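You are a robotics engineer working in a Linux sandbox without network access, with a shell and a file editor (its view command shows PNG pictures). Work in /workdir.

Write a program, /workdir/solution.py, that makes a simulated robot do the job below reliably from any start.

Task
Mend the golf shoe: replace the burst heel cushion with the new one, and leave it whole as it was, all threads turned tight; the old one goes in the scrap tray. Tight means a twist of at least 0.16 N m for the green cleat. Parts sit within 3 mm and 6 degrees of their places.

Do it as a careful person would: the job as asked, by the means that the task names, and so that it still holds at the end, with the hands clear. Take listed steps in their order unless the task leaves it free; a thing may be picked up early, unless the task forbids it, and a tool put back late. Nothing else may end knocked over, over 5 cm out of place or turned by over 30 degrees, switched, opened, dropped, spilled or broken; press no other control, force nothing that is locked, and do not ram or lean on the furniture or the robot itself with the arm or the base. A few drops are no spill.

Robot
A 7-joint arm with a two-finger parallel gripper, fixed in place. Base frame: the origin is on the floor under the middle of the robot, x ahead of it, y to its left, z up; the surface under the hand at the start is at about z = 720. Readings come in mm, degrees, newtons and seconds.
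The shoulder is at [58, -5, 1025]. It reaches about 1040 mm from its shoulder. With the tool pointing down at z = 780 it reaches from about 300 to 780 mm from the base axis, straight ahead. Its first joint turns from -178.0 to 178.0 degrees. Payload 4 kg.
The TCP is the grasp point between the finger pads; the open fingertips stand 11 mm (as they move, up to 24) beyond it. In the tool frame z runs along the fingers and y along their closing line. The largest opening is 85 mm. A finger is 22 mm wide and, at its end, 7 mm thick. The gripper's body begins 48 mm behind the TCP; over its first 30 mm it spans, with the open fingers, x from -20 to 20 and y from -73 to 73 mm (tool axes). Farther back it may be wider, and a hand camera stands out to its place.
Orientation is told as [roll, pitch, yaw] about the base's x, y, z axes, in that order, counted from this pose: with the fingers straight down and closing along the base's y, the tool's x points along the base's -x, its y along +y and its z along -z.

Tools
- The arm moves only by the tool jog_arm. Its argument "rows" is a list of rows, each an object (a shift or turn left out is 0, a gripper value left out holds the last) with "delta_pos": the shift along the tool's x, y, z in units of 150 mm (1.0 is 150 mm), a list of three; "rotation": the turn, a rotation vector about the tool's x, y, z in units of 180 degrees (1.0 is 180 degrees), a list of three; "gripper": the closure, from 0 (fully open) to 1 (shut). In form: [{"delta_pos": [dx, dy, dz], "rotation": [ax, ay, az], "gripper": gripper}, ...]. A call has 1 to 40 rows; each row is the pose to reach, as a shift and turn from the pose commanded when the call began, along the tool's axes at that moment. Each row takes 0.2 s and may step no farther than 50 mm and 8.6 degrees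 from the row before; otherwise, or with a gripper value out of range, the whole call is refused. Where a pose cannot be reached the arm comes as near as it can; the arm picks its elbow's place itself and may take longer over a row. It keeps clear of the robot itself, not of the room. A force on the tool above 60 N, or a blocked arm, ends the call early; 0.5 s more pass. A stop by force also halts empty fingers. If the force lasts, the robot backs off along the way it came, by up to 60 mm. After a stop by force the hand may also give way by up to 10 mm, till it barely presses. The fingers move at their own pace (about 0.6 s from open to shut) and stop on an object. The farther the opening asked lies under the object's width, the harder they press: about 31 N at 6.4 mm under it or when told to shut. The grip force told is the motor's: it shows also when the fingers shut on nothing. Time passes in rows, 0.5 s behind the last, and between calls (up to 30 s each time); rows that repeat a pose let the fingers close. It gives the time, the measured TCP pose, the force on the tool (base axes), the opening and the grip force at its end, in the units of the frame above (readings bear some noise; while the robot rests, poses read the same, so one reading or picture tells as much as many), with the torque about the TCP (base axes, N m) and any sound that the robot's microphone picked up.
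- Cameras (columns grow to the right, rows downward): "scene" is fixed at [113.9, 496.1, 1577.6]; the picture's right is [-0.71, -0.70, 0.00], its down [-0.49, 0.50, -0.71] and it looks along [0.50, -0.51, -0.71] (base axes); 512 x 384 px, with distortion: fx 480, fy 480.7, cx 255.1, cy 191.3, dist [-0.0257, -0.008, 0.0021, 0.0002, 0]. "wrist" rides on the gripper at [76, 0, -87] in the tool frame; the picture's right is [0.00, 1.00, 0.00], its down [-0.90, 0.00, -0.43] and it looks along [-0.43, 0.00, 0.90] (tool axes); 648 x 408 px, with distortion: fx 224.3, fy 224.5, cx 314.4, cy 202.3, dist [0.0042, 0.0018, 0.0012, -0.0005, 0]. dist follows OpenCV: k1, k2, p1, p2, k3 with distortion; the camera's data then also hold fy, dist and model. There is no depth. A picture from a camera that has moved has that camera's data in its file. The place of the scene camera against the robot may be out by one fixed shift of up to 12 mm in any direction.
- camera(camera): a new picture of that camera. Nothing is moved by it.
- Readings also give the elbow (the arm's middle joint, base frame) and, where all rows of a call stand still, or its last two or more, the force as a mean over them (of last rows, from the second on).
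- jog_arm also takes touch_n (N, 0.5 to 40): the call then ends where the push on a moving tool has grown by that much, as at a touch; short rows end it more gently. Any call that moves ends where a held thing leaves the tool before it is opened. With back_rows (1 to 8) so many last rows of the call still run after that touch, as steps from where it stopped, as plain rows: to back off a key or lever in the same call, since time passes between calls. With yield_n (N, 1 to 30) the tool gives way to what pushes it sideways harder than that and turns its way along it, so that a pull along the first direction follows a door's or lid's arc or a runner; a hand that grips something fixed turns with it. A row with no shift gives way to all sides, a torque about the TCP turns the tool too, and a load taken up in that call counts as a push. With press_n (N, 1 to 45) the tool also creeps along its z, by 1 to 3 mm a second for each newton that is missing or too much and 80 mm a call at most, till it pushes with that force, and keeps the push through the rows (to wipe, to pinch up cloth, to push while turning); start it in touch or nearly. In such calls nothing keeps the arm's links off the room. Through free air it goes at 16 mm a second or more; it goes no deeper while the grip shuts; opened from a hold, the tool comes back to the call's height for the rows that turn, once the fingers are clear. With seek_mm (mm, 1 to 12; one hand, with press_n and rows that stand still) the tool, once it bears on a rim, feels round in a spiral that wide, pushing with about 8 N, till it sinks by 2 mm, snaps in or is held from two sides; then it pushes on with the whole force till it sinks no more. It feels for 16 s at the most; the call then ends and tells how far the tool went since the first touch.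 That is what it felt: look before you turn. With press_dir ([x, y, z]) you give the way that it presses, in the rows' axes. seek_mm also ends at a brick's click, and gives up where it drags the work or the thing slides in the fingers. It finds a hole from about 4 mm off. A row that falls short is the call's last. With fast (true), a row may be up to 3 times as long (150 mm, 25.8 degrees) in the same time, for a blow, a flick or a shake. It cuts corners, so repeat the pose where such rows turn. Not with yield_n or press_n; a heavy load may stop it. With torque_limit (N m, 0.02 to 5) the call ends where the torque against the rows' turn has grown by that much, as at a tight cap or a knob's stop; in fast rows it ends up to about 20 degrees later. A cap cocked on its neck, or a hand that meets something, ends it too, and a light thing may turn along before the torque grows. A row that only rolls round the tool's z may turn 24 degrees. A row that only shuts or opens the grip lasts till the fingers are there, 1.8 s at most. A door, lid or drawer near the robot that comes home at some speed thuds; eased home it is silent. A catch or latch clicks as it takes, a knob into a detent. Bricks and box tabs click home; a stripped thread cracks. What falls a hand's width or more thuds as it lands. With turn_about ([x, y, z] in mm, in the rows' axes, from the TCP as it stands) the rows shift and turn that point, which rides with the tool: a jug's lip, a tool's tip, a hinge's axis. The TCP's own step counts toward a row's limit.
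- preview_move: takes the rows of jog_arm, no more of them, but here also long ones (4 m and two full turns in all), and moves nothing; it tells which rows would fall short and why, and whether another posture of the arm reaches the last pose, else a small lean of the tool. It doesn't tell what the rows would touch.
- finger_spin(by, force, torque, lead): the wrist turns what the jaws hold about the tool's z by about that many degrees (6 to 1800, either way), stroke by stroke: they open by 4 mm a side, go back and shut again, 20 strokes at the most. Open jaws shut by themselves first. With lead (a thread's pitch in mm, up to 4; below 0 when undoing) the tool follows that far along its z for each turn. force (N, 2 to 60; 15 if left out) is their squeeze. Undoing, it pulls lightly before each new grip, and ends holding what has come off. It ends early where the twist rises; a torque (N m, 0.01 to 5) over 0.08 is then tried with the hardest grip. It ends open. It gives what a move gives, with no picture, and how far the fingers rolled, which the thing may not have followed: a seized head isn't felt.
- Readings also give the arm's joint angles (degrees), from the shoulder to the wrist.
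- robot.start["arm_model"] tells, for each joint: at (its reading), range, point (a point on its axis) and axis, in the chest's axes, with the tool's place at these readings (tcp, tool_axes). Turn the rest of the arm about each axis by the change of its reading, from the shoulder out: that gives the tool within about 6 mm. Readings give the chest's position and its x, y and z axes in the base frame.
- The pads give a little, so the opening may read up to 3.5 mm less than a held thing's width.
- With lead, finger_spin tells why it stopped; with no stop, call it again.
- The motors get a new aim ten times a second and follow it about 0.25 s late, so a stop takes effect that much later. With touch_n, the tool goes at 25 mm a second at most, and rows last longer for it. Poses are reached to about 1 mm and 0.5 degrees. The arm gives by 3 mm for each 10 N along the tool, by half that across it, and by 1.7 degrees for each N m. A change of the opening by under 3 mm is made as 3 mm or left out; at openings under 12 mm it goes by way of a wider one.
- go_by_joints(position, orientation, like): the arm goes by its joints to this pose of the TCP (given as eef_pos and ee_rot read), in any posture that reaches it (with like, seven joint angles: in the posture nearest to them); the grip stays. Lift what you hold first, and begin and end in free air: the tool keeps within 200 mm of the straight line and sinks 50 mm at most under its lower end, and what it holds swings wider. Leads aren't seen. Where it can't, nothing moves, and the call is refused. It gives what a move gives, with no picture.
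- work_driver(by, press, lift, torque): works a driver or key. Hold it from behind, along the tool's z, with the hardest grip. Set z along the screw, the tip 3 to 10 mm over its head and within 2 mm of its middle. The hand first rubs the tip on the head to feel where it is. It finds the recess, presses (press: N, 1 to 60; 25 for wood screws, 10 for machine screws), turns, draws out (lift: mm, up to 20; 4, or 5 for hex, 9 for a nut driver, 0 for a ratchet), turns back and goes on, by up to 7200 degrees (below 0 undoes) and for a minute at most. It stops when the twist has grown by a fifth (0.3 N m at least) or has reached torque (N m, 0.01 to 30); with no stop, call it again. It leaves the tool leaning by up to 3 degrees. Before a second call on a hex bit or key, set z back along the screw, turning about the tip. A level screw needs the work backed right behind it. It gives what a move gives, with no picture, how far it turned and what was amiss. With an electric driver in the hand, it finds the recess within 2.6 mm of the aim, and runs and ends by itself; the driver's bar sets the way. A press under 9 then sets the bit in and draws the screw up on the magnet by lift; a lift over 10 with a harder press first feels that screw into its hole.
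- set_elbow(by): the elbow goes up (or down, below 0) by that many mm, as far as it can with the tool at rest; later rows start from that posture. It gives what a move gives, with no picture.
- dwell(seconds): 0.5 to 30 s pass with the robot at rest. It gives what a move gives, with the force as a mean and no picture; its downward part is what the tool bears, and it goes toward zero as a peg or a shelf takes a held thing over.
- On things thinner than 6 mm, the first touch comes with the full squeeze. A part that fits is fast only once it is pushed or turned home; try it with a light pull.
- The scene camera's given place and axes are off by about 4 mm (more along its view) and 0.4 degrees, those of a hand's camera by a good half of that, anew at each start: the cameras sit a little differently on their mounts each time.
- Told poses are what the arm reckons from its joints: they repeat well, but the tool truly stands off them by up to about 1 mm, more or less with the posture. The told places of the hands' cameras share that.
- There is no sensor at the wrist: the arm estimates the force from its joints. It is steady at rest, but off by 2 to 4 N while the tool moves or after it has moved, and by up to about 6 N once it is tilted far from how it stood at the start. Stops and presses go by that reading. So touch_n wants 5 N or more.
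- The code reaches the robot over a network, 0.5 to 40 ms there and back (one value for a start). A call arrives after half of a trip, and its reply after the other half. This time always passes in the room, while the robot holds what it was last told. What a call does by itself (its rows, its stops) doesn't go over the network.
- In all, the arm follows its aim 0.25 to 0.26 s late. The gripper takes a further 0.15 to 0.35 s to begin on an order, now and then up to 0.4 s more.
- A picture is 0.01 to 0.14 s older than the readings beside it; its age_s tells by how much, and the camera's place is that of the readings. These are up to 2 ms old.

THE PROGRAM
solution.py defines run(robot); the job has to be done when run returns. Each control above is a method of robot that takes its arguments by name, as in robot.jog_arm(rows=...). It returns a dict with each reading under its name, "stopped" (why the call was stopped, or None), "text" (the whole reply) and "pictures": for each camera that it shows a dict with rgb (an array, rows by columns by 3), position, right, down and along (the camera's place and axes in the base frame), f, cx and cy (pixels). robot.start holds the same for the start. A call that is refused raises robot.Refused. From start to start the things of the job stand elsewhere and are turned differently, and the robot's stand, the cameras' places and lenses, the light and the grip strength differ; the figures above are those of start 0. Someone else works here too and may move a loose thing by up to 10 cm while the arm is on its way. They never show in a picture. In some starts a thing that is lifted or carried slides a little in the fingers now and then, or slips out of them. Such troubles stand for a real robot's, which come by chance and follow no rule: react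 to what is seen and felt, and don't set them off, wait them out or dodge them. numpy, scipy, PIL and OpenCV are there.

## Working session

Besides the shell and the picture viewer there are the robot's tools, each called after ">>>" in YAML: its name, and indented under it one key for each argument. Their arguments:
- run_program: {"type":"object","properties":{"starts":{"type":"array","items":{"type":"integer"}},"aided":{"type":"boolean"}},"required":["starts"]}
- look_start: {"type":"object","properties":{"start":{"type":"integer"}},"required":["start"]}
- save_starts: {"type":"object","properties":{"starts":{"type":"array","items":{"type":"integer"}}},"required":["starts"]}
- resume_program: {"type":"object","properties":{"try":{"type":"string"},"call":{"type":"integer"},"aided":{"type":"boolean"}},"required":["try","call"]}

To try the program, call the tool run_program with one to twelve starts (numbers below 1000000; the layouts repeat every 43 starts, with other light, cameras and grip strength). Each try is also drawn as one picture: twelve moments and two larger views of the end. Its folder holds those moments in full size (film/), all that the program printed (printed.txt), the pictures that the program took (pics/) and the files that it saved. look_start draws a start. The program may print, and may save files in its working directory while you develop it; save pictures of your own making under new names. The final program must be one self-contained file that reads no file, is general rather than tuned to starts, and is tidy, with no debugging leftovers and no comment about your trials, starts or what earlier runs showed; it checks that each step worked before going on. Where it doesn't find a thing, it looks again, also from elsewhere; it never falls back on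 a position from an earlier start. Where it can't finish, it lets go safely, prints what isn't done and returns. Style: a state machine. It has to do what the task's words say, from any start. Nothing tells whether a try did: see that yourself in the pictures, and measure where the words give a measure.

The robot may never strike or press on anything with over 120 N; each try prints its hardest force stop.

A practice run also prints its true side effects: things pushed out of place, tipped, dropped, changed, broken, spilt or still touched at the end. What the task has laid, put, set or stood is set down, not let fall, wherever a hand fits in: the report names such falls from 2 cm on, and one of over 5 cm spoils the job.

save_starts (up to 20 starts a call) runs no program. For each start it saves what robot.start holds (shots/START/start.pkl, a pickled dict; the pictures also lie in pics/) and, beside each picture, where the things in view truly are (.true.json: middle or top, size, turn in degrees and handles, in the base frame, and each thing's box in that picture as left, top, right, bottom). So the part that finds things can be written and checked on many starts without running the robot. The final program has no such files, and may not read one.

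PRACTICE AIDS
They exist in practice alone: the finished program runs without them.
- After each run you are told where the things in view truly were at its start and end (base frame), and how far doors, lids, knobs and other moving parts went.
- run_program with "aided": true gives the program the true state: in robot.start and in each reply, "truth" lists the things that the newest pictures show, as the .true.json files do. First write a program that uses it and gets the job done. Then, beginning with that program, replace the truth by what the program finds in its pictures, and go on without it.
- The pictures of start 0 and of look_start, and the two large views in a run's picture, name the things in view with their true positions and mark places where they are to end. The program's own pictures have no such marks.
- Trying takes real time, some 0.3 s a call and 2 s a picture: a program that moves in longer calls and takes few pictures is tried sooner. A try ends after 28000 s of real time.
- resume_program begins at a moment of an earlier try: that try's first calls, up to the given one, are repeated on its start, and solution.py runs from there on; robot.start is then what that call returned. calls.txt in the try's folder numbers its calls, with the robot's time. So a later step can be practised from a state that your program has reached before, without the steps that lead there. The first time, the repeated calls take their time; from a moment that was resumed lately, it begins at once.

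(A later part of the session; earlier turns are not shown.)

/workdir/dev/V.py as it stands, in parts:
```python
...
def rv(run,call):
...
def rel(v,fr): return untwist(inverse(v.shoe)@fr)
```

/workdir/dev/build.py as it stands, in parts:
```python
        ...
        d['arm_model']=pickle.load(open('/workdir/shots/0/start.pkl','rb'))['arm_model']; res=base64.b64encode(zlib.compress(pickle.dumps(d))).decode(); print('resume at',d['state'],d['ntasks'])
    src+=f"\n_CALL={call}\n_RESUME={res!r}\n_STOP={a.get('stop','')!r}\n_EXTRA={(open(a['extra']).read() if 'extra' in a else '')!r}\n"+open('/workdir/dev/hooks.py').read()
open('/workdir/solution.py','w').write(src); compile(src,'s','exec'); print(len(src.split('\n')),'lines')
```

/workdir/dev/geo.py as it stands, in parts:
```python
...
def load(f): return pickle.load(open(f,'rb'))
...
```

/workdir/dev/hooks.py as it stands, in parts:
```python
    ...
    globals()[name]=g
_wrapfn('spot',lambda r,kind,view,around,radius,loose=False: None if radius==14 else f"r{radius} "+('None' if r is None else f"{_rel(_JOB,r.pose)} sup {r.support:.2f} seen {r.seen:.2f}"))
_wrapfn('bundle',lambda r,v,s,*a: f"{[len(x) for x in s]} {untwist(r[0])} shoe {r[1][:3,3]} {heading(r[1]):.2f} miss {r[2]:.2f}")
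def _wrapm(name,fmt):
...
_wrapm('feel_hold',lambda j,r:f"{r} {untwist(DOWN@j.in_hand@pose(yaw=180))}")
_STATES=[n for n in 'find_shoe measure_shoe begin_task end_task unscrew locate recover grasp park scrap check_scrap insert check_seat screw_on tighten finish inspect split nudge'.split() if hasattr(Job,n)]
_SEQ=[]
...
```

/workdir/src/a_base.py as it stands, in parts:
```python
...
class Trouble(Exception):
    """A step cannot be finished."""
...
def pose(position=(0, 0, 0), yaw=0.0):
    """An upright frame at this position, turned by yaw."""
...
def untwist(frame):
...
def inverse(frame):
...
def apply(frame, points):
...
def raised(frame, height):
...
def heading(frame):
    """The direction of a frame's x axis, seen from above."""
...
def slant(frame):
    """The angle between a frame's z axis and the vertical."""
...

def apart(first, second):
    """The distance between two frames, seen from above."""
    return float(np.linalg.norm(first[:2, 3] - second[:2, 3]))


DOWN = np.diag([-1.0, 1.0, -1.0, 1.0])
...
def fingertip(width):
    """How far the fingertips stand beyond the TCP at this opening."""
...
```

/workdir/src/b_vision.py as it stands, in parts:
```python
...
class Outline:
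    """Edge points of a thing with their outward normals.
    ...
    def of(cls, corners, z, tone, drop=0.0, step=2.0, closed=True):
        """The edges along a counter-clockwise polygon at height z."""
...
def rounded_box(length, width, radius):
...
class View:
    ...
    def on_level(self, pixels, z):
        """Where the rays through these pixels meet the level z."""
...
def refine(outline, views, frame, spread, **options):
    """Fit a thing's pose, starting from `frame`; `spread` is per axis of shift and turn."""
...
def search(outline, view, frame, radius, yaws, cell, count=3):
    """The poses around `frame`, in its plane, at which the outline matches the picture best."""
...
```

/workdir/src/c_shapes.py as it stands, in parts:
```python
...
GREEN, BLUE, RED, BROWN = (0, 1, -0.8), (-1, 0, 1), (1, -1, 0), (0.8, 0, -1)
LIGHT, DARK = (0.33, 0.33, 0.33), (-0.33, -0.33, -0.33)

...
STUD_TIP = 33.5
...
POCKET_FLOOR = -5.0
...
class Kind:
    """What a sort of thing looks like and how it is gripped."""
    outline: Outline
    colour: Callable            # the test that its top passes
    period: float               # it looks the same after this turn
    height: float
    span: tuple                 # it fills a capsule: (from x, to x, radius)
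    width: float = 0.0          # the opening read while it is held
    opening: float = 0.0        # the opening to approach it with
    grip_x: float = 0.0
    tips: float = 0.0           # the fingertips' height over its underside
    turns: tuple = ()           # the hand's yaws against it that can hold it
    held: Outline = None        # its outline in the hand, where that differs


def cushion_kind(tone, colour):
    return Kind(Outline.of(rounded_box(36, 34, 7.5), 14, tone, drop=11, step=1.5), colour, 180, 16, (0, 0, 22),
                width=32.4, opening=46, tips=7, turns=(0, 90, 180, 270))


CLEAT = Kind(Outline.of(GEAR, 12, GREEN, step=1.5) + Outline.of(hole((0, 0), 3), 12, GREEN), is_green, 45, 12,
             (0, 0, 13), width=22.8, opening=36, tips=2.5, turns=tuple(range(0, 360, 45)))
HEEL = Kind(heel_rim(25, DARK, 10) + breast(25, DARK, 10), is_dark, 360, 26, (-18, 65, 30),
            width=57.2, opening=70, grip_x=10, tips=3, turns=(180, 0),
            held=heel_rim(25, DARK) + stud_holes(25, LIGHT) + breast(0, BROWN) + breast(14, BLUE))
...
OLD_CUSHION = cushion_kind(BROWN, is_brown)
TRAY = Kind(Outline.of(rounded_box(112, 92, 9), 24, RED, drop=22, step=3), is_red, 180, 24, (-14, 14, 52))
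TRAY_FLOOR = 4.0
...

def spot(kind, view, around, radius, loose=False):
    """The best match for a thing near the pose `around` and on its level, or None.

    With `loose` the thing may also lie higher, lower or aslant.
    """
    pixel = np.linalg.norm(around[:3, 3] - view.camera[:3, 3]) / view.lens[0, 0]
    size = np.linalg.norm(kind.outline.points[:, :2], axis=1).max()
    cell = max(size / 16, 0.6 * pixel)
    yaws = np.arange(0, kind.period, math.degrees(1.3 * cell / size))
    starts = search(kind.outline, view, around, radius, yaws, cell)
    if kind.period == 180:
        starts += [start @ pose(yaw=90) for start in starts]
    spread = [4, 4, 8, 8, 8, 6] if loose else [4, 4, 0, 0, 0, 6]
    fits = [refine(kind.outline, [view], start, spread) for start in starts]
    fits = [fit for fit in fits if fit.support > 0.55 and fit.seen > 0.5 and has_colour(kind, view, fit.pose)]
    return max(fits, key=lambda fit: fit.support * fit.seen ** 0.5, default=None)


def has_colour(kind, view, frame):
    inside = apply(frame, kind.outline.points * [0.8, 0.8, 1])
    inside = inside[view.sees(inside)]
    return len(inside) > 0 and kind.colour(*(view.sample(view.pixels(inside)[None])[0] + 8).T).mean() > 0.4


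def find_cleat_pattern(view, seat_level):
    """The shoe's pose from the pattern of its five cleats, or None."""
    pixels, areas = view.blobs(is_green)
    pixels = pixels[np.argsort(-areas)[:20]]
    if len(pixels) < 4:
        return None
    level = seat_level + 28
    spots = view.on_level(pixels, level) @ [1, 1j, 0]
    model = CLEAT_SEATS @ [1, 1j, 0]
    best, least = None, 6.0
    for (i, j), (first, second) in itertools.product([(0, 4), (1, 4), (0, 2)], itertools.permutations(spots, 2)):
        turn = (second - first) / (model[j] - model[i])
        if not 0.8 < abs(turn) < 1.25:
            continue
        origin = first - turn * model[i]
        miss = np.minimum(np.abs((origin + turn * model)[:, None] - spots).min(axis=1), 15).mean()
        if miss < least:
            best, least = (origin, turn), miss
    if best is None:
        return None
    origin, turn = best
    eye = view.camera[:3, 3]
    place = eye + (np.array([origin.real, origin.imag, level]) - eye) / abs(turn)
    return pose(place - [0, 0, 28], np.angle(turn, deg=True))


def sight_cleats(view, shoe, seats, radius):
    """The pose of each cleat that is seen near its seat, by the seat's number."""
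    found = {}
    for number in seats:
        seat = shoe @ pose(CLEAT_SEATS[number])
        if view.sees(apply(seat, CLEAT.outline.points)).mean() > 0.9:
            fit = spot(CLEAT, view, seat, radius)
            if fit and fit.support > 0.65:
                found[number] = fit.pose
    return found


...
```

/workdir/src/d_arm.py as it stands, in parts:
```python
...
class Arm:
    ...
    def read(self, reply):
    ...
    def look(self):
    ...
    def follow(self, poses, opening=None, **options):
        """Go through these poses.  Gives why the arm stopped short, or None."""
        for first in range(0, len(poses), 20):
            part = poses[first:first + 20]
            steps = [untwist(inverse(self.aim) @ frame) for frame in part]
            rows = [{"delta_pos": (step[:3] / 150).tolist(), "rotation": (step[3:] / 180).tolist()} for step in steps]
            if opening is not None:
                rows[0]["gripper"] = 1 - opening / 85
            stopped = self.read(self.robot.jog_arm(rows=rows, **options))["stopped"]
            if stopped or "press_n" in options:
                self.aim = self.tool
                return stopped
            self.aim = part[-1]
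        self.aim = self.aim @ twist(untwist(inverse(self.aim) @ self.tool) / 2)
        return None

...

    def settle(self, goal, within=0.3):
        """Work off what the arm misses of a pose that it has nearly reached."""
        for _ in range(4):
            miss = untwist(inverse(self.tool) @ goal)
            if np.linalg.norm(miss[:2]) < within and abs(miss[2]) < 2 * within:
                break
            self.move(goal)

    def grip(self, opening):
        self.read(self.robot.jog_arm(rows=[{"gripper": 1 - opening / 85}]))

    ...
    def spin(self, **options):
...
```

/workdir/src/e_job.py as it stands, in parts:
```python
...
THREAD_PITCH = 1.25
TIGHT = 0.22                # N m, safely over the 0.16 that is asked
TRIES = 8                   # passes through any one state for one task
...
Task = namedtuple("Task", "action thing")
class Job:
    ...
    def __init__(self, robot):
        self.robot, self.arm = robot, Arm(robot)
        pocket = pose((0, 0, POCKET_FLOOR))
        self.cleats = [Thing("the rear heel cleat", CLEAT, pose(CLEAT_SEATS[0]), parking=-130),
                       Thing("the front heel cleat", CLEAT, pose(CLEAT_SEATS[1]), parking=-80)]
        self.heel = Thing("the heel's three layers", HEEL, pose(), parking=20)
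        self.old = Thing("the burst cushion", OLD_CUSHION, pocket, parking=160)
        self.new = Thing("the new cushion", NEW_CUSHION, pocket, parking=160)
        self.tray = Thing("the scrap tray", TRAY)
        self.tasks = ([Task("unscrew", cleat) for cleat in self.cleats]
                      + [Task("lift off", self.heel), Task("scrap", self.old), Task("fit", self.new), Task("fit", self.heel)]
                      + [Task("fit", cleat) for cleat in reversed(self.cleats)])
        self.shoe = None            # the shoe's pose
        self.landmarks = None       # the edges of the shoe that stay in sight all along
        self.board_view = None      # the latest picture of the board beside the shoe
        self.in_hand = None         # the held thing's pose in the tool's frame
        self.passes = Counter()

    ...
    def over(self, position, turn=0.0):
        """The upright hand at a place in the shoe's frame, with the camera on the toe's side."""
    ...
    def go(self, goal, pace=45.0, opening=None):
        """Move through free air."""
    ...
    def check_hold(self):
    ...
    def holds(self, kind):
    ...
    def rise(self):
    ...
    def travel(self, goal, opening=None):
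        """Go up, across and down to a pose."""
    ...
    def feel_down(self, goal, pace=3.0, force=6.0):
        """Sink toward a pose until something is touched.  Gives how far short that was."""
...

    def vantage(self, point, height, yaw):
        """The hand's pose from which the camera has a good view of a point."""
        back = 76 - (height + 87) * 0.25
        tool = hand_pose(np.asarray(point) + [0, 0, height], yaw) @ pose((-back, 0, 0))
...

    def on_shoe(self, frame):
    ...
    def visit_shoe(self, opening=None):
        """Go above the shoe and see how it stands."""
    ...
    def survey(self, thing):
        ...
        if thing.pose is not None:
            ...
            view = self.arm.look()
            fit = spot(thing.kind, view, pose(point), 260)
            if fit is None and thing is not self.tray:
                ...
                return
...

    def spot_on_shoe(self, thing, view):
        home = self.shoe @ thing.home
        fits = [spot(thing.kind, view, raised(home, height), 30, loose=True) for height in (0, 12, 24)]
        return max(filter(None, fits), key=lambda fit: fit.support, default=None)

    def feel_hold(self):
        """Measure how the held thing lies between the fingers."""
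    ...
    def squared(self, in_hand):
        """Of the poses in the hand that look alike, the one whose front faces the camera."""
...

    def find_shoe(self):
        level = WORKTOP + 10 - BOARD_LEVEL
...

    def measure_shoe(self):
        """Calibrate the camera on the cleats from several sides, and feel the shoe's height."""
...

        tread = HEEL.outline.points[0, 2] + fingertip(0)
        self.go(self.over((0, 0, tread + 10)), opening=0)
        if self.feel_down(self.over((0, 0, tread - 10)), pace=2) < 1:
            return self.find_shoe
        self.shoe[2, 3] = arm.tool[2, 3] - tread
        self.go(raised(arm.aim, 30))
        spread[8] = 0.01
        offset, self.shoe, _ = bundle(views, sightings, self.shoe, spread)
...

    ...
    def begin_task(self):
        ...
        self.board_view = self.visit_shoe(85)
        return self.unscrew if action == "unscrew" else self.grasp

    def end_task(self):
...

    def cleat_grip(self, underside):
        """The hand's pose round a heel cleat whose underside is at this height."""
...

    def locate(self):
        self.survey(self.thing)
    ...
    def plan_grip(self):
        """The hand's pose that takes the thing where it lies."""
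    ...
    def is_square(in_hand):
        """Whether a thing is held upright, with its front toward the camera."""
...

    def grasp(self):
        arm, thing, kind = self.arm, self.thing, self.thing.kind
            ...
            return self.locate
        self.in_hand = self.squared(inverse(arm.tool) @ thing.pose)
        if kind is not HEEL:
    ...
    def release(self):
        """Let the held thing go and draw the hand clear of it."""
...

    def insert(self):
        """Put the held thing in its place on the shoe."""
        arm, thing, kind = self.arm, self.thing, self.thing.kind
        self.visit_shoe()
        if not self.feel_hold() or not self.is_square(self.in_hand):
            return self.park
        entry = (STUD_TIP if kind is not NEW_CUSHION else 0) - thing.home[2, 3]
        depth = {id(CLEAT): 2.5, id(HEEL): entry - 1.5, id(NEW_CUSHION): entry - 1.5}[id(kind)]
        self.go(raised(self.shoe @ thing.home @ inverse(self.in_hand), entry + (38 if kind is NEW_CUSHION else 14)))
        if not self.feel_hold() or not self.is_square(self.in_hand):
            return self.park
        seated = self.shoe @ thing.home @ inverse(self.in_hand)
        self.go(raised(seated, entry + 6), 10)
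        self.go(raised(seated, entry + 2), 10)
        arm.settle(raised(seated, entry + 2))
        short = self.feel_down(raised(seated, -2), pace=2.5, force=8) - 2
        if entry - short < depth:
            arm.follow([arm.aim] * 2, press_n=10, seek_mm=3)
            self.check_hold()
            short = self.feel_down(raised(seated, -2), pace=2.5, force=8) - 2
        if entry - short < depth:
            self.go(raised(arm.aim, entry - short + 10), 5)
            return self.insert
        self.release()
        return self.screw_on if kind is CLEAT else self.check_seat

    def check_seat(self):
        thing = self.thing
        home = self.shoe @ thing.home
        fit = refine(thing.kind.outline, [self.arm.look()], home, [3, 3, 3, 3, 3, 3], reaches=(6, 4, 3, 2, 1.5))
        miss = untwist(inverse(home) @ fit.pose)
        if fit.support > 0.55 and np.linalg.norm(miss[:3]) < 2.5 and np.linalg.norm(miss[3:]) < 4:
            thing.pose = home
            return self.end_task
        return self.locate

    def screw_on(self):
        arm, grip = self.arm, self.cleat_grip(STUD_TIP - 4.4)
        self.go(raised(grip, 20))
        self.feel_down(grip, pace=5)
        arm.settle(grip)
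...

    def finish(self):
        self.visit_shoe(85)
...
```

>>> run_program:
  starts: [0,1,5]
  aided: true

```text
start 0: the program ran to its end; ended at 224 s after 65 calls; force stops 0; side effects: none; picture: runs/014_start0/film.png
truly, at the start (base frame, mm): new cushion middle [642.0, -120.0, 738.0], turned -132.0 degrees; orange heel wedge middle [634.0, 116.0, 868.0], turned -90.0 degrees; grey shank plate middle [634.0, 94.0, 881.0], turned -90.0 degrees; black heel tread middle [634.0, 116.0, 882.0], turned -90.0 degrees; green cleat middle [612.0, 0.0, 882.0], turned -90.0 degrees; green cleat middle [650.0, 0.0, 882.0], turned -90.0 degrees; green cleat middle [631.0, -42.0, 882.0], turned -90.0 degrees; green cleat middle [633.0, 146.0, 892.0], turned -90.0 degrees; green cleat middle [633.0, 84.0, 892.0], turned -90.0 degrees; scrap tray top [658.0, 350.0, 734.0], turned -90.0 degrees
truly, at the end (base frame, mm): new cushion middle [642.0, -120.0, 738.0], turned -132.0 degrees; orange heel wedge middle [634.0, 116.0, 868.0], turned -90.0 degrees; grey shank plate middle [634.0, 94.0, 881.0], turned -90.0 degrees; black heel tread middle [634.0, 115.0, 882.0], turned -90.0 degrees; green cleat middle [612.0, 0.0, 882.0], turned -90.0 degrees; green cleat middle [650.0, 0.0, 882.0], turned -90.0 degrees; green cleat middle [631.0, -42.0, 882.0], turned -90.0 degrees; green cleat middle [633.0, 146.0, 892.0], turned -90.0 degrees; green cleat middle [633.0, 84.0, 892.0], turned -127.0 degrees; scrap tray top [658.0, 350.0, 734.0], turned -90.0 degrees; golf shoe middle [633.0, 51.0, 813.0], turned -90.0 degrees; golf shoe board middle [598.0, 50.0, 725.0], turned -90.0 degrees; scrap tray middle [658.0, 350.0, 742.0], turned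 -90.0 degrees; leaflet middle [871.0, -225.0, 853.0], turned -91.0 degrees
start -90.0 0.1
0.16 loose -20.0 tight -108.0 the twist at the wrist rose to the torque asked for fingers rolled: 72.0 strokes: 3 | None fingers rolled: -70.0 strokes: 2
0.22 loose -37.0 tight -114.0 the twist at the wrist rose to the torque asked for fingers rolled: 72.0 strokes: 3 | None fingers rolled: -70.0 strokes: 2
0.22 loose -45.0 tight -118.0 the twist at the wrist rose to the torque asked for fingers rolled: 72.0 strokes: 3 | None fingers rolled: -70.0 strokes: 2
0.3 loose -56.0 tight -115.0 the twist at the wrist rose to the torque asked for fingers rolled: 42.0 strokes: 2 | None fingers rolled: -70.0 strokes: 2
0.3 loose -55.0 tight -113.0 the twist at the wrist rose to the torque asked for fingers rolled: 42.0 strokes: 2 | None fingers rolled: -70.0 strokes: 2
0.45 loose -55.0 tight -121.0 the twist at the wrist rose to the torque asked for fingers rolled: 210.0 strokes: 4 | None fingers rolled: -70.0 strokes: 2
1.0 loose -57.0 tight -127.0 None fingers rolled: 300.0 strokes: 3 | None fingers rolled: -70.0 strokes: 2
find_shoe measure_shoe real 456

start 1: the program ran to its end; ended at 254 s after 71 calls; force stops 0; side effects: none; picture: runs/014_start1/film.png
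truly, at the start (base frame, mm): new cushion middle [609.0, -248.0, 738.0], turned 176.0 degrees; orange heel wedge middle [634.0, 16.0, 868.0], turned -90.0 degrees; grey shank plate middle [634.0, -6.0, 881.0], turned -90.0 degrees; black heel tread middle [634.0, 16.0, 882.0], turned -90.0 degrees; green cleat middle [612.0, -100.0, 882.0], turned -90.0 degrees; green cleat middle [650.0, -100.0, 882.0], turned -90.0 degrees; green cleat middle [631.0, -142.0, 882.0], turned -90.0 degrees; green cleat middle [633.0, 46.0, 892.0], turned -90.0 degrees; green cleat middle [633.0, -16.0, 892.0], turned -90.0 degrees; scrap tray top [658.0, 250.0, 734.0], turned -90.0 degrees
truly, at the end (base frame, mm): new cushion middle [609.0, -248.0, 738.0], turned 176.0 degrees; orange heel wedge middle [634.0, 15.0, 868.0], turned -90.0 degrees; grey shank plate middle [634.0, -6.0, 881.0], turned -90.0 degrees; black heel tread middle [634.0, 15.0, 882.0], turned -90.0 degrees; green cleat middle [612.0, -100.0, 882.0], turned -90.0 degrees; green cleat middle [650.0, -100.0, 882.0], turned -90.0 degrees; green cleat middle [631.0, -142.0, 882.0], turned -90.0 degrees; green cleat middle [633.0, 46.0, 892.0], turned -90.0 degrees; green cleat middle [633.0, -16.0, 892.0], turned -128.0 degrees; scrap tray top [658.0, 250.0, 734.0], turned -90.0 degrees; golf shoe middle [633.0, -49.0, 813.0], turned -90.0 degrees; golf shoe board middle [598.0, -50.0, 725.0], turned -90.0 degrees; scrap tray middle [658.0, 250.0, 742.0], turned -90.0 degrees; leaflet middle [865.0, -339.0, 853.0], turned -91.0 degrees
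start -90.0 0.0
0.16 loose -20.0 tight -103.0 the twist at the wrist rose to the torque asked for fingers rolled: 69.0 strokes: 3 | None fingers rolled: -70.0 strokes: 2
0.22 loose -33.0 tight -109.0 the twist at the wrist rose to the torque asked for fingers rolled: 69.0 strokes: 3 | None fingers rolled: -70.0 strokes: 2
0.22 loose -39.0 tight -105.0 the twist at the wrist rose to the torque asked for fingers rolled: 76.0 strokes: 3 | None fingers rolled: -70.0 strokes: 2
0.3 loose -35.0 tight -115.0 the twist at the wrist rose to the torque asked for fingers rolled: 69.0 strokes: 3 | None fingers rolled: -70.0 strokes: 2
0.3 loose -55.0 tight -115.0 the twist at the wrist rose to the torque asked for fingers rolled: 41.0 strokes: 2 | None fingers rolled: -70.0 strokes: 2
0.45 loose -56.0 tight -131.0 None fingers rolled: 300.0 strokes: 7 | None fingers rolled: -70.0 strokes: 2
1.0 loose -60.0 tight -128.0 None fingers rolled: 300.0 strokes: 4 | None fingers rolled: -70.0 strokes: 2
find_shoe measure_shoe real 496

start 5: the program ran to its end; ended at 231 s after 69 calls; force stops 0; side effects: none; picture: runs/014_start5/film.png
truly, at the start (base frame, mm): new cushion middle [554.0, -215.0, 738.0], turned 7.0 degrees; orange heel wedge middle [634.0, 16.0, 868.0], turned -90.0 degrees; grey shank plate middle [634.0, -6.0, 881.0], turned -90.0 degrees; black heel tread middle [634.0, 16.0, 882.0], turned -90.0 degrees; green cleat middle [612.0, -100.0, 882.0], turned -90.0 degrees; green cleat middle [650.0, -100.0, 882.0], turned -90.0 degrees; green cleat middle [631.0, -142.0, 882.0], turned -90.0 degrees; green cleat middle [633.0, 46.0, 892.0], turned -90.0 degrees; green cleat middle [633.0, -16.0, 892.0], turned -90.0 degrees; scrap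 tray top [658.0, 250.0, 734.0], turned -90.0 degrees; golf shoe middle [633.0, -49.0, 813.0], turned -90.0 degrees
truly, at the end (base frame, mm): new cushion middle [554.0, -215.0, 738.0], turned 7.0 degrees; orange heel wedge middle [634.0, 15.0, 868.0], turned -90.0 degrees; grey shank plate middle [634.0, -6.0, 881.0], turned -90.0 degrees; black heel tread middle [634.0, 15.0, 882.0], turned -90.0 degrees; green cleat middle [612.0, -100.0, 882.0], turned -90.0 degrees; green cleat middle [650.0, -100.0, 882.0], turned -90.0 degrees; green cleat middle [631.0, -142.0, 882.0], turned -90.0 degrees; green cleat middle [633.0, 46.0, 892.0], turned -90.0 degrees; green cleat middle [633.0, -16.0, 892.0], turned -134.0 degrees; scrap tray top [658.0, 250.0, 734.0], turned -90.0 degrees; golf shoe middle [633.0, -49.0, 813.0], turned -90.0 degrees; golf shoe board middle [598.0, -50.0, 725.0], turned -90.0 degrees; scrap tray middle [658.0, 250.0, 742.0], turned -90.0 degrees; leaflet middle [886.0, -353.0, 853.0], turned -91.0 degrees
start -90.0 0.1
0.16 loose -20.0 tight -103.0 the twist at the wrist rose to the torque asked for fingers rolled: 70.0 strokes: 3 | None fingers rolled: -70.0 strokes: 2
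0.22 loose -34.0 tight -109.0 the twist at the wrist rose to the torque asked for fingers rolled: 69.0 strokes: 3 | None fingers rolled: -70.0 strokes: 2
0.22 loose -39.0 tight -109.0 the twist at the wrist rose to the torque asked for fingers rolled: 69.0 strokes: 3 | None fingers rolled: -70.0 strokes: 2
0.3 loose -39.0 tight -115.0 the twist at the wrist rose to the torque asked for fingers rolled: 69.0 strokes: 3 | None fingers rolled: -70.0 strokes: 2
0.3 loose -55.0 tight -129.0 the twist at the wrist rose to the torque asked for fingers rolled: 69.0 strokes: 3 | None fingers rolled: -70.0 strokes: 2
0.45 loose -59.0 tight -133.0 the twist at the wrist rose to the torque asked for fingers rolled: 183.0 strokes: 5 | None fingers rolled: -70.0 strokes: 2
1.0 loose -97.0 tight -134.0 None fingers rolled: 300.0 strokes: 5 | None fingers rolled: -70.0 strokes: 2
find_shoe measure_shoe real 472
```

```bash
cd /workdir && cat > dev/x3.py <<'E'
def _exp():
    job=_JOB; arm=job.arm; data=[]
    def yaw():
        job.robot.truth=job.robot.r.camera(camera='scene').get('truth') if 0 else job.robot.truth
        arm.look(); c=apply(job.shoe,[157,-2,21]); t=min([t for t in job.robot.truth if t['name']=='green cleat'],key=lambda t:np.linalg.norm(np.array(t['centre'])-c)); return t['yaw']
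    grip=job.over((157.1,-1.8,14.4+CLEAT.tips+fingertip(CLEAT.width)))
    job.travel(raised(grip,25),opening=36); job.feel_down(grip,pace=5); arm.settle(grip)
    arm.grip(0)
    for steps in ([-1.5]*10+[-3]*8,[3]*22,[-3]*22,[3]*22):
        for d in steps:
            row={'rotation':[0,0,d/180]}
            r=arm.read(job.robot.jog_arm(rows=[row,row]))
            data.append((d,r['ee_rot'][2],r['ft_torque'][2],r['width'],yaw()))
    _pk.dump(data,open('tq.pkl','wb'))
_JOB.begin_task=_exp
E
python3 dev/build.py extra=dev/x3.py
```

```text
1221 lines
```

>>> run_program:
  starts: [1,5,3,7]
  aided: true

```text
start 1: the program ran to its end; ended at 111 s after 190 calls; force stops 0; side effects: golf cleat is still touched; picture: runs/015_start1/film.png
truly, at the start (base frame, mm): new cushion middle [609.0, -248.0, 738.0], turned 176.0 degrees; orange heel wedge middle [634.0, 16.0, 868.0], turned -90.0 degrees; grey shank plate middle [634.0, -6.0, 881.0], turned -90.0 degrees; black heel tread middle [634.0, 16.0, 882.0], turned -90.0 degrees; green cleat middle [612.0, -100.0, 882.0], turned -90.0 degrees; green cleat middle [650.0, -100.0, 882.0], turned -90.0 degrees; green cleat middle [631.0, -142.0, 882.0], turned -90.0 degrees; green cleat middle [633.0, 46.0, 892.0], turned -90.0 degrees; green cleat middle [633.0, -16.0, 892.0], turned -90.0 degrees; scrap tray top [658.0, 250.0, 734.0], turned -90.0 degrees
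truly, at the end (base frame, mm): new cushion middle [609.0, -248.0, 738.0], turned 176.0 degrees; orange heel wedge middle [634.0, 16.0, 868.0], turned -90.0 degrees; grey shank plate middle [634.0, -6.0, 881.0], turned -90.0 degrees; black heel tread middle [634.0, 16.0, 882.0], turned -90.0 degrees; green cleat middle [612.0, -100.0, 882.0], turned -90.0 degrees; green cleat middle [650.0, -100.0, 882.0], turned -90.0 degrees; green cleat middle [631.0, -142.0, 882.0], turned -82.0 degrees; green cleat middle [633.0, 46.0, 892.0], turned -90.0 degrees; green cleat middle [633.0, -16.0, 892.0], turned -90.0 degrees; scrap tray top [658.0, 250.0, 734.0], turned -90.0 degrees; golf shoe middle [633.0, -49.0, 813.0], turned -90.0 degrees; golf shoe board middle [598.0, -50.0, 725.0], turned -90.0 degrees; leaflet middle [865.0, -339.0, 853.0], turned -91.0 degrees; scrap tray middle [658.0, 250.0, 742.0], turned -90.0 degrees
find_shoe measure_shoe real 350

start 5: the program ran to its end; ended at 105 s after 190 calls; force stops 0; side effects: golf cleat is still touched; picture: runs/015_start5/film.png
truly, at the start (base frame, mm): new cushion middle [554.0, -215.0, 738.0], turned 7.0 degrees; orange heel wedge middle [634.0, 16.0, 868.0], turned -90.0 degrees; grey shank plate middle [634.0, -6.0, 881.0], turned -90.0 degrees; black heel tread middle [634.0, 16.0, 882.0], turned -90.0 degrees; green cleat middle [612.0, -100.0, 882.0], turned -90.0 degrees; green cleat middle [650.0, -100.0, 882.0], turned -90.0 degrees; green cleat middle [631.0, -142.0, 882.0], turned -90.0 degrees; green cleat middle [633.0, 46.0, 892.0], turned -90.0 degrees; green cleat middle [633.0, -16.0, 892.0], turned -90.0 degrees; scrap tray top [658.0, 250.0, 734.0],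 turned -90.0 degrees; golf shoe middle [633.0, -49.0, 813.0], turned -90.0 degrees
truly, at the end (base frame, mm): new cushion middle [554.0, -215.0, 738.0], turned 7.0 degrees; orange heel wedge middle [634.0, 15.0, 868.0], turned -90.0 degrees; grey shank plate middle [634.0, -6.0, 881.0], turned -90.0 degrees; black heel tread middle [634.0, 15.0, 882.0], turned -90.0 degrees; green cleat middle [612.0, -100.0, 882.0], turned -90.0 degrees; green cleat middle [650.0, -100.0, 882.0], turned -90.0 degrees; green cleat middle [631.0, -142.0, 882.0], turned -82.0 degrees; green cleat middle [633.0, 46.0, 892.0], turned -90.0 degrees; green cleat middle [633.0, -16.0, 892.0], turned -90.0 degrees; scrap tray top [658.0, 250.0, 734.0], turned -90.0 degrees; golf shoe middle [633.0, -49.0, 813.0], turned -90.0 degrees; golf shoe board middle [598.0, -50.0, 725.0], turned -90.0 degrees; leaflet middle [886.0, -353.0, 853.0], turned -91.0 degrees; scrap tray middle [658.0, 250.0, 742.0], turned -90.0 degrees
find_shoe measure_shoe real 346

start 3: the program ran to its end; ended at 103 s after 186 calls; force stops 0; side effects: golf cleat is still touched; picture: runs/015_start3/film.png
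truly, at the start (base frame, mm): new cushion middle [669.0, -320.0, 738.0], turned 36.0 degrees; orange heel wedge middle [634.0, -84.0, 868.0], turned -90.0 degrees; grey shank plate middle [634.0, -106.0, 881.0], turned -90.0 degrees; black heel tread middle [634.0, -84.0, 882.0], turned -90.0 degrees; green cleat middle [612.0, -200.0, 882.0], turned -90.0 degrees; green cleat middle [650.0, -200.0, 882.0], turned -90.0 degrees; green cleat middle [631.0, -242.0, 882.0], turned -90.0 degrees; green cleat middle [633.0, -54.0, 892.0], turned -90.0 degrees; green cleat middle [633.0, -116.0, 892.0], turned -90.0 degrees; scrap tray top [658.0, 150.0, 734.0], turned -90.0 degrees
truly, at the end (base frame, mm): new cushion middle [669.0, -320.0, 738.0], turned 36.0 degrees; orange heel wedge middle [634.0, -85.0, 868.0], turned -90.0 degrees; grey shank plate middle [634.0, -106.0, 881.0], turned -90.0 degrees; black heel tread middle [634.0, -85.0, 882.0], turned -90.0 degrees; green cleat middle [612.0, -200.0, 882.0], turned -90.0 degrees; green cleat middle [650.0, -200.0, 882.0], turned -90.0 degrees; green cleat middle [631.0, -242.0, 882.0], turned -82.0 degrees; green cleat middle [633.0, -54.0, 892.0], turned -90.0 degrees; green cleat middle [633.0, -116.0, 892.0], turned -90.0 degrees; scrap tray top [658.0, 150.0, 734.0], turned -90.0 degrees; golf shoe middle [633.0, -149.0, 813.0], turned -90.0 degrees; golf shoe board middle [598.0, -150.0, 725.0], turned -90.0 degrees; leaflet middle [881.0, -439.0, 853.0], turned -90.0 degrees; scrap tray middle [658.0, 150.0, 742.0], turned -90.0 degrees
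find_shoe measure_shoe real 338

start 7: the program ran to its end; ended at 104 s after 186 calls; force stops 0; side effects: golf cleat is still touched; picture: runs/015_start7/film.png
truly, at the start (base frame, mm): new cushion middle [664.0, -17.0, 738.0], turned -145.0 degrees; orange heel wedge middle [634.0, 216.0, 868.0], turned -90.0 degrees; grey shank plate middle [634.0, 194.0, 881.0], turned -90.0 degrees; black heel tread middle [634.0, 216.0, 882.0], turned -90.0 degrees; green cleat middle [612.0, 100.0, 882.0], turned -90.0 degrees; green cleat middle [650.0, 100.0, 882.0], turned -90.0 degrees; green cleat middle [631.0, 58.0, 882.0], turned -90.0 degrees; green cleat middle [633.0, 246.0, 892.0], turned -90.0 degrees; green cleat middle [633.0, 184.0, 892.0], turned -90.0 degrees; scrap tray top [658.0, 450.0, 734.0], turned -90.0 degrees; golf shoe middle [633.0, 151.0, 813.0], turned -90.0 degrees
truly, at the end (base frame, mm): new cushion middle [664.0, -17.0, 738.0], turned -145.0 degrees; orange heel wedge middle [634.0, 216.0, 868.0], turned -90.0 degrees; grey shank plate middle [634.0, 194.0, 881.0], turned -90.0 degrees; black heel tread middle [634.0, 215.0, 882.0], turned -90.0 degrees; green cleat middle [612.0, 100.0, 882.0], turned -90.0 degrees; green cleat middle [650.0, 100.0, 882.0], turned -90.0 degrees; green cleat middle [631.0, 58.0, 882.0], turned -83.0 degrees; green cleat middle [633.0, 246.0, 892.0], turned -90.0 degrees; green cleat middle [633.0, 184.0, 892.0], turned -90.0 degrees; scrap tray top [658.0, 450.0, 734.0], turned -90.0 degrees; golf shoe middle [633.0, 151.0, 813.0], turned -90.0 degrees; golf shoe board middle [598.0, 150.0, 725.0], turned -90.0 degrees; leaflet middle [889.0, -143.0, 853.0],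 turned -90.0 degrees; scrap tray middle [658.0, 450.0, 742.0], turned -90.0 degrees
find_shoe measure_shoe real 389
```

```bash
cd /workdir && python3 - <<'E'
import pickle,glob,numpy as np
D=np.vstack([np.array(pickle.load(open(f,'rb'))) for f in glob.glob('runs/015*/tq.pkl')])
for name,s in (('tighten',D[:,0]>0),('loosen',D[:,0]<0)):
    print(name)
    for a in range(-45,-125,-5):
        k=s&(D[:,4]<=a+2)&(D[:,4]>a-3)
        if k.sum(): print(a,k.sum(),D[k,2].mean().round(3),D[k,2].std().round(3))
E
```

```text
tighten
-45 4 0.095 0.096
-50 8 0.08 0.106
-55 14 0.099 0.105
-60 10 0.12 0.108
-65 16 0.14 0.101
-70 16 0.181 0.108
-75 15 0.189 0.106
-80 20 0.223 0.095
-85 9 0.302 0.168
-90 40 0.407 0.139
loosen
-45 5 0.08 0.115
-50 12 0.102 0.113
-55 13 0.075 0.11
-60 11 0.099 0.131
-65 16 0.048 0.115
-70 10 -0.015 0.103
-75 17 -0.022 0.137
-80 21 -0.055 0.099
-85 17 -0.033 0.106
-90 11 -0.041 0.116
```

```bash
cd /workdir && python3 - <<'E'
import pickle,glob,numpy as np
for f in sorted(glob.glob('runs/015*/tq.pkl'))[:3]:
    D=np.array(pickle.load(open(f,'rb'))); print(f)
    print(' '.join(f"{h-90:.0f}/{c+90:.0f}/{t:.2f}/{w:.0f}" for d,h,t,w,c in D[::2]))
E
```

```text
runs/015_start1/tq.pkl
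1/1/-0.14/23 4/4/-0.07/23 7/7/-0.20/23 10/9/-0.13/23 13/13/-0.12/23 18/17/-0.05/23 24/23/-0.06/23 30/29/0.13/23 36/35/0.01/23 36/36/0.00/23 30/30/0.11/23 24/24/0.10/23 18/18/0.12/23 12/12/0.21/23 6/6/0.13/23 0/0/0.27/23 -5/0/0.39/23 -12/0/0.46/24 -18/0/0.35/24 -24/0/0.09/24 -24/2/-0.22/24 -18/8/-0.10/24 -12/15/-0.11/24 -6/20/-0.06/24 -0/27/-0.12/24 6/33/0.00/24 12/39/0.01/24 18/45/-0.01/24 24/51/0.04/24 30/57/0.05/24 36/63/0.06/24 36/63/0.21/24 30/57/0.18/24 24/51/0.04/24 18/45/0.01/24 12/39/0.02/24 6/33/0.01/24 -0/27/0.11/24 -6/21/0.11/24 -12/17/0.09/24 -18/16/0.24/23 -24/11/0.05/23
runs/015_start3/tq.pkl
1/1/0.07/23 4/4/0.13/23 7/6/0.09/23 10/9/0.04/23 13/12/0.08/23 18/17/0.33/23 24/23/0.25/23 30/29/0.38/23 36/35/0.24/23 36/35/0.27/23 30/29/0.20/23 24/23/0.35/23 18/18/0.43/23 12/12/0.41/23 6/6/0.59/23 0/1/0.43/23 -6/0/0.66/23 -12/0/0.45/24 -18/0/0.40/24 -24/0/0.44/24 -25/2/-0.02/24 -18/8/-0.09/24 -12/14/0.05/24 -6/20/0.08/24 -0/27/0.14/24 6/33/0.24/24 12/39/0.23/24 18/45/0.18/24 24/51/0.17/24 30/57/0.25/24 36/63/0.25/24 36/63/0.18/24 30/57/0.17/24 24/51/0.17/24 18/45/0.17/24 12/39/0.27/24 6/33/0.17/24 0/27/0.20/24 -6/21/0.23/24 -12/15/0.20/24 -18/14/0.12/23 -24/10/0.27/23
runs/015_start5/tq.pkl
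1/1/0.02/23 4/4/0.04/23 7/7/-0.01/23 10/10/-0.05/23 13/13/-0.13/23 18/18/0.11/23 24/24/0.08/23 30/30/0.02/23 36/36/0.09/23 36/36/0.15/23 30/30/0.18/23 24/24/0.16/23 18/18/0.21/23 12/12/0.27/23 6/6/0.36/23 0/0/0.33/23 -5/0/0.61/23 -11/0/0.57/24 -17/0/0.45/24 -24/0/0.38/24 -25/2/-0.10/24 -19/8/-0.07/24 -12/14/0.02/24 -6/20/-0.02/24 -0/27/0.09/24 6/33/0.05/24 12/39/0.20/24 18/45/0.23/24 24/51/-0.07/24 30/57/0.20/24 36/63/0.13/24 36/63/0.15/24 30/57/0.19/24 24/51/0.30/24 18/45/0.21/24 12/39/0.10/24 6/33/0.24/24 0/27/0.10/24 -6/21/0.23/24 -12/16/0.34/24 -18/12/0.20/24 -24/11/0.22/23
```

```bash
cd /workdir && cat > dev/u2.py <<'E'
exec(open('/workdir/dev/V.py').read())
vs=[rv(r,c) for r,c in [('012_start5',88),('012_start5',92),('012_start5',133),('012_start0',85),('012_start0',89),('012_start1',86),('012_start1',90),('012_start1',96)]]
for L,W,R,Z,D in [(112,92,9,24,22),(110,90,9,24,22),(110,90,9,23,22),(109,89,9,23,22),(109,89,8,23,21),(110,90,8,22,21),(108,88,8,23,22),(110,89,10,22.5,21)]:
    o=Outline.of(rounded_box(L,W,R),Z,RED,drop=D,step=3)
    fs=[refine(o,[v],v.shoe@pose((-235.5,25,-131)),[3,3,0,0,0,3],reaches=(10,6,4,3,2)) for v in vs]
    print(L,W,R,Z,D,np.array([f.support for f in fs]),np.array([rel(v,f.pose)[0] for v,f in zip(vs,fs)]))
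E
python3 dev/u2.py
```

```text
112 92 9 24 22 [0.75 0.35 0.77 0.74 0.31 0.75 0.52 0.76] [-236.03 -235.99 -234.94 -237.21 -236.86 -236.78 -237.15 -236.24]
110 90 9 24 22 [0.99 0.87 0.98 0.86 0.88 0.98 0.84 0.98] [-235.01 -234.89 -234.28 -236.17 -236.05 -235.81 -236.04 -235.62]
110 90 9 23 22 [0.98 0.71 0.98 0.88 0.31 0.98 0.93 0.98] [-235.26 -235.26 -234.51 -236.37 -236.33 -236.04 -236.35 -235.85]
109 89 9 23 22 [0.88 0.51 0.8  0.47 0.45 0.89 0.52 0.77] [-235.15 -234.79 -234.36 -236.03 -235.82 -235.92 -235.89 -235.65]
109 89 8 23 21 [0.92 0.52 0.86 0.52 0.46 0.93 0.48 0.78] [-235.08 -234.63 -234.29 -235.9  -235.72 -235.85 -235.68 -235.58]
110 90 8 22 21 [0.98 0.54 0.98 0.85 0.43 0.99 0.36 0.98] [-235.41 -235.22 -234.68 -236.46 -236.36 -236.21 -236.37 -236.  ]
108 88 8 23 22 [0.45 0.53 0.22 0.39 0.52 0.42 0.57 0.22] [-234.96 -234.23 -233.95 -235.56 -235.1  -235.68 -235.36 -235.2 ]
110 89 10 22.5 21 [0.79 0.53 0.71 0.44 0.46 0.79 0.63 0.6 ] [-235.32 -235.17 -234.59 -236.37 -236.28 -236.1  -236.31 -235.91]
```

```bash
cd /workdir && python3 - <<'E'
import re
def sub(f,a,b,n=1):
    s=open(f).read(); assert s.count(a)>=1,(f,a); open(f,'w').write(s.replace(a,b) if n==0 else s.replace(a,b,n))
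c='src/c_shapes.py'
sub(c,"LIGHT, DARK = (0.33, 0.33, 0.33), (-0.33, -0.33, -0.33)","LIGHT, DARK = (0.33, 0.33, 0.33), (-0.8, -0.2, 0)")
sub(c,"rounded_box(112, 92, 9)","rounded_box(110, 90, 9)")
s=open(c).read()
i=s.index("def spot("); j=s.index("def has_colour")
s=s[:i]+'''def spot(kind, views, around, radius, loose=False):
    """The best match for a thing near the pose `around` and on its level, or None.

    With `loose` the thing may also lie higher, lower or aslant.
    """
    view = views[-1]
    pixel = np.linalg.norm(around[:3, 3] - view.camera[:3, 3]) / view.lens[0, 0]
    size = np.linalg.norm(kind.outline.points[:, :2], axis=1).max()
    cell = max(size / 20, 0.6 * pixel)
    yaws = np.arange(0, kind.period, math.degrees(1.3 * cell / size))
    starts = [around] + search(kind.outline, view, level(around), radius, yaws, cell)
    if kind.period == 180:
        starts += [start @ pose(yaw=90) for start in starts]
    spread = [4, 4, 8, 8, 8, 6] if loose else [4, 4, 0, 0, 0, 6]
    reaches = (max(2 * cell / pixel, 8 * loose, 4), 4, 3, 2, 2, 1.5)
    fits = [refine(kind.outline, views, start, spread, reaches=reaches) for start in starts]
    fits = [fit for fit in fits if fit.support > 0.55 and fit.seen > 0.5 and has_colour(kind, view, fit.pose)]
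    return max(fits, key=lambda fit: fit.support * fit.seen ** 0.5, default=None)


'''+s[j:]
s=s.replace("spot(CLEAT, view, seat, radius)","spot(CLEAT, [view], seat, radius)")
s=s.replace("    level = seat_level + 28\n    spots = view.on_level(pixels, level)","    height = seat_level + 28\n    spots = view.on_level(pixels, height)").replace("origin.imag, level])","origin.imag, height])")
s=s.replace("""    held: Outline = None        # its outline in the hand, where that differs
""","""    entry: float = 0.0          # how far over its place it meets the studs or the pocket
    rest: float = 0.0           # how far over its place it comes to rest when it is put on
    held: Outline = None        # its outline in the hand, where that differs
""")
s=s.replace("width=32.4, opening=46, tips=7, turns=(0, 90, 180, 270))","width=32.4, opening=46, tips=7, turns=(0, 90, 180, 270), entry=-POCKET_FLOOR)")
s=s.replace("turns=tuple(range(0, 360, 45)))","turns=tuple(range(0, 360, 45)), entry=STUD_TIP - 25, rest=3.5)")
s=s.replace("is_dark, 360, 26, (-18, 65, 30)","is_dark, 360, 25, (-18, 65, 30)").replace("tips=3, turns=(180, 0),","tips=3, turns=(180, 0), entry=STUD_TIP,")
open(c,'w').write(s)
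sub('src/a_base.py','''def apart(''','''def level(frame):
    """The upright frame with the same place and heading."""
    return pose(frame[:3, 3], heading(frame))


def apart(''')
d='src/d_arm.py'
s=open(d).read()
i=s.index("    def settle("); j=s.index("    def grip(")
s=s[:i]+s[j:]
s=s.replace("untwist(inverse(self.aim) @ self.tool) / 2)","untwist(inverse(self.aim) @ self.tool) / 3)")
open(d,'w').write(s)

e='src/e_job.py'
sub(e,"TIGHT = 0.22 ","TIGHT = 0.28 ")
sub(e,"""                      + [Task("fit", cleat) for cleat in reversed(self.cleats)])""","""                      + [Task(action, cleat) for action in ("fit", "tighten") for cleat in reversed(self.cleats)])""")
sub(e,"fit = spot(thing.kind, view, pose(point), 260)","fit = spot(thing.kind, [view], pose(point), 260)")
sub(e,"spot(thing.kind, view, raised(home, height), 30, loose=True)","spot(thing.kind, [view], raised(home, height), 30, loose=True)")
s=open(e).read()
i=s.index("    def find_shoe("); j=s.index("    def measure_shoe")
s=s[:i]+s[i:j].replace("level","height")+s[j:]
open(e,'w').write(s)
sub(e,"""        tread = HEEL.outline.points[0, 2] + fingertip(0)
        self.go(self.over((0, 0, tread + 10)), opening=0)
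        if self.feel_down(self.over((0, 0, tread - 10)), pace=2) < 1:
            return self.find_shoe
        self.shoe[2, 3] = arm.tool[2, 3] - tread
        self.go(raised(arm.aim, 30))
""","""        error = self.feel_top(self.heel, 10)
        if abs(error) > 9:
            return self.find_shoe
        self.shoe[2, 3] += error
""")
sub(e,"""    def vantage(self""","""    def feel_top(self, thing, margin=5.0):
        \"\"\"Touch a thing in its place with the shut fingers.  Gives how much too high it stands.\"\"\"
        touch = self.over(apply(thing.home, [0, 0, thing.kind.height + fingertip(0)]))
        self.go(raised(touch, 30), opening=0)
        self.go(raised(touch, margin + 2), 20)
        error = self.feel_down(raised(touch, -margin), pace=2) - margin
        self.go(raised(touch, 30))
        return error

    def vantage(self""")
sub(e,"""        return self.unscrew if action == "unscrew" else self.grasp
""","""        return {"unscrew": self.unscrew, "tighten": self.screw_on}.get(action, self.grasp)
""")
s=open(e).read()
i=s.index("    def cleat_grip("); j=s.index("    def locate")
s=s[:i]+'''    def reach_cleat(self, lift):
        """Put the open fingers round a cleat on its stud.  Gives the hand's pose, or None."""
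        seat = self.thing.home[:3, 3]
        grip = self.over(seat + [0, 0, lift + CLEAT.tips + fingertip(CLEAT.width)])
        self.go(raised(grip, 22), opening=CLEAT.opening)
        if self.feel_down(grip, pace=5) < 2 and self.is_at(raised(self.shoe @ self.thing.home, lift)):
            return grip
        self.rise()
        return None

    def is_at(self, frame):
        """Whether a new picture shows the thing at this pose."""
        fit = spot(self.thing.kind, [self.arm.look()], frame, 4, loose=True)
        return fit is not None and apart(fit.pose, frame) < 4

    def unscrew(self):
        arm = self.arm
        if self.reach_cleat(0) is None:
            return self.begin_task
        for _ in range(4):
            if "come off" in str(arm.spin(by=-1800, lead=-THREAD_PITCH, torque=0.6)["stopped"]):
                break
        else:
            raise Trouble(f"{self.thing.name} does not come off")
        self.in_hand = DOWN @ pose((0, 0, -CLEAT.tips - fingertip(CLEAT.width)), 180)
        self.go(raised(arm.aim, 25), 6)
        return self.park

'''+s[j:]
i=s.index("    def grasp("); j=s.index("        self.in_hand = self.squared(inverse(arm.tool) @ thing.pose)")
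s=s[:i]+'''    def examine(self):
        """Measure the thing's pose from just above it, from two sides unless it lies flat."""
        arm, thing = self.arm, self.thing
        views = [arm.look()]
        fit = spot(thing.kind, views, level(thing.pose), 25)
        if fit is None or fit.support < 0.75 or slant(thing.pose) > 1:
            hover = arm.aim
            self.go(hover @ pose((35, 35, -25)))
            views.insert(0, arm.look())
            self.go(hover)
            fit = spot(thing.kind, views, thing.pose if fit is None else fit.pose, 25, loose=True)
        if fit:
            thing.pose = fit.pose
        return fit is not None

    def grasp(self):
        arm, thing, kind = self.arm, self.thing, self.thing.kind
        loose = self.on_shoe(thing.pose)
        grip = self.plan_grip()
        (self.go if loose and apart(arm.aim, grip) < 90 else self.travel)(raised(grip, 45), opening=kind.opening)
        for _ in range(3):
            if not self.examine():
                return self.locate
            last, grip = grip, self.plan_grip()
            step = untwist(inverse(last) @ grip)
            if np.linalg.norm(step[3:]) < 25 and np.linalg.norm(step[:3]) < 10:
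                break
            self.travel(raised(grip, 45))
        self.go(raised(grip, kind.height + 4), 20)
        if self.feel_down(grip, pace=5) > 2.5 or not self.is_at(thing.pose):
            self.go(raised(arm.aim, 30))
            return self.locate
        arm.grip(0)
        if not self.holds(kind):
            arm.grip(kind.opening)
            return self.locate
'''+s[j:]
i=s.index("    def insert("); j=s.index("    def finish")
s=s[:i]+'''    def insert(self):
        """Put the held thing in its place on the shoe."""
        arm, thing, kind = self.arm, self.thing, self.thing.kind
        self.visit_shoe()
        if not self.feel_hold() or not self.is_square(self.in_hand):
            return self.park
        self.go(raised(self.shoe @ thing.home @ inverse(self.in_hand), STUD_TIP + 12 - thing.home[2, 3]))
        if not self.feel_hold() or not self.is_square(self.in_hand):
            return self.park
        seated = self.shoe @ thing.home @ inverse(self.in_hand)
        self.go(raised(seated, kind.entry + 5), 10)
        short = self.feel_down(raised(seated, -2), pace=2.5, force=8) - 2
        if short > kind.rest + 1.5:
            arm.follow([arm.aim] * 2, press_n=10, seek_mm=3)
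            self.check_hold()
            short = self.feel_down(raised(seated, -2), pace=2.5, force=8) - 2
        if abs(short - kind.rest) > 2.5:
            self.go(raised(seated, kind.entry + 10), 5)
            return self.insert
        self.release()
        return self.screw_on if kind is CLEAT else self.check_seat

    def screw_on(self):
        grip = self.reach_cleat(2)
        if grip is None:
            return self.locate
        for _ in range(4):
            if "torque" in str(self.arm.spin(by=900, lead=THREAD_PITCH, torque=TIGHT)["stopped"]):
                self.go(raised(self.arm.aim, 25), 15)
                return self.check_seat
            self.go(grip)
        raise Trouble(f"{self.thing.name} does not come tight")

    def check_seat(self):
        thing = self.thing
        if abs(self.feel_top(thing)) < 1.2:
            thing.pose = self.shoe @ thing.home
            return self.end_task
        return self.locate

'''+s[j:]
open(e,'w').write(s)
h='dev/hooks.py'
sub(h,"lambda r,kind,view,around,radius,loose=False: None if radius==14 else f\"r{radius} \"","lambda r,kind,view,around,radius,loose=False: None if radius==14 else f\"r{radius} n{len(view)} \"")
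sub(h,"_STATES=[","_wrapm('feel_top',lambda j,r:f'{r:.2f}')\n_STATES=[")
E
cat > dev/u3.py <<'E'
exec(open('/workdir/dev/V.py').read())
import time
for run,c,k,p in [('012_start5',58,HEEL,(0,0,0)),('012_start1',61,HEEL,(0,0,0)),('012_start0',59,HEEL,(0,0,0)),('012_start5',205,HEEL,(89.5,-129.5,-131)),('012_start1',160,HEEL,(89.5,-129.5,-131))]:
    v=rv(run,c); t=time.time()
    for d in ((0,0,0),(12,-7,25)):
        f=spot(k,[v],v.shoe@pose(p)@pose((d[0],d[1],0),d[2]),25); print(run,c,f and (rel(v,f.pose),round(f.support,2),f.seen),round(time.time()-t,2))
E
python3 dev/u3.py; python3 dev/build.py
```

```text
012_start5 58 (array([-0.46,  0.14,  0.  , -0.  , -0.  , -0.28]), 0.96, 1.0) 0.09
012_start5 58 (array([-0.45,  0.14, -0.  , -0.  , -0.  , -0.27]), 0.96, 1.0) 0.17
012_start1 61 (array([-0.5 ,  0.3 , -0.  ,  0.  , -0.  ,  0.11]), 0.91, 1.0) 0.09
012_start1 61 (array([-0.5,  0.3, -0. , -0. , -0. ,  0.1]), 0.92, 1.0) 0.17
012_start0 59 (array([-0.58, -0.42,  0.  , -0.  , -0.  , -0.2 ]), 0.89, 1.0) 0.09
012_start0 59 (array([-0.58, -0.42,  0.  , -0.  , -0.  , -0.2 ]), 0.89, 1.0) 0.17
012_start5 205 (array([  89.02, -130.11, -131.  ,    0.  ,   -0.  ,   -0.09]), 0.9, 1.0) 0.08
012_start5 205 (array([  89.03, -130.11, -131.  ,   -0.  ,   -0.  ,   -0.09]), 0.89, 1.0) 0.17
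012_start1 160 (array([  89.3 , -129.75, -131.  ,    0.  ,   -0.  ,   -0.02]), 0.89, 1.0) 0.09
012_start1 160 (array([  89.31, -129.75, -131.  ,   -0.  ,   -0.  ,   -0.01]), 0.9, 1.0) 0.17
1241 lines
```

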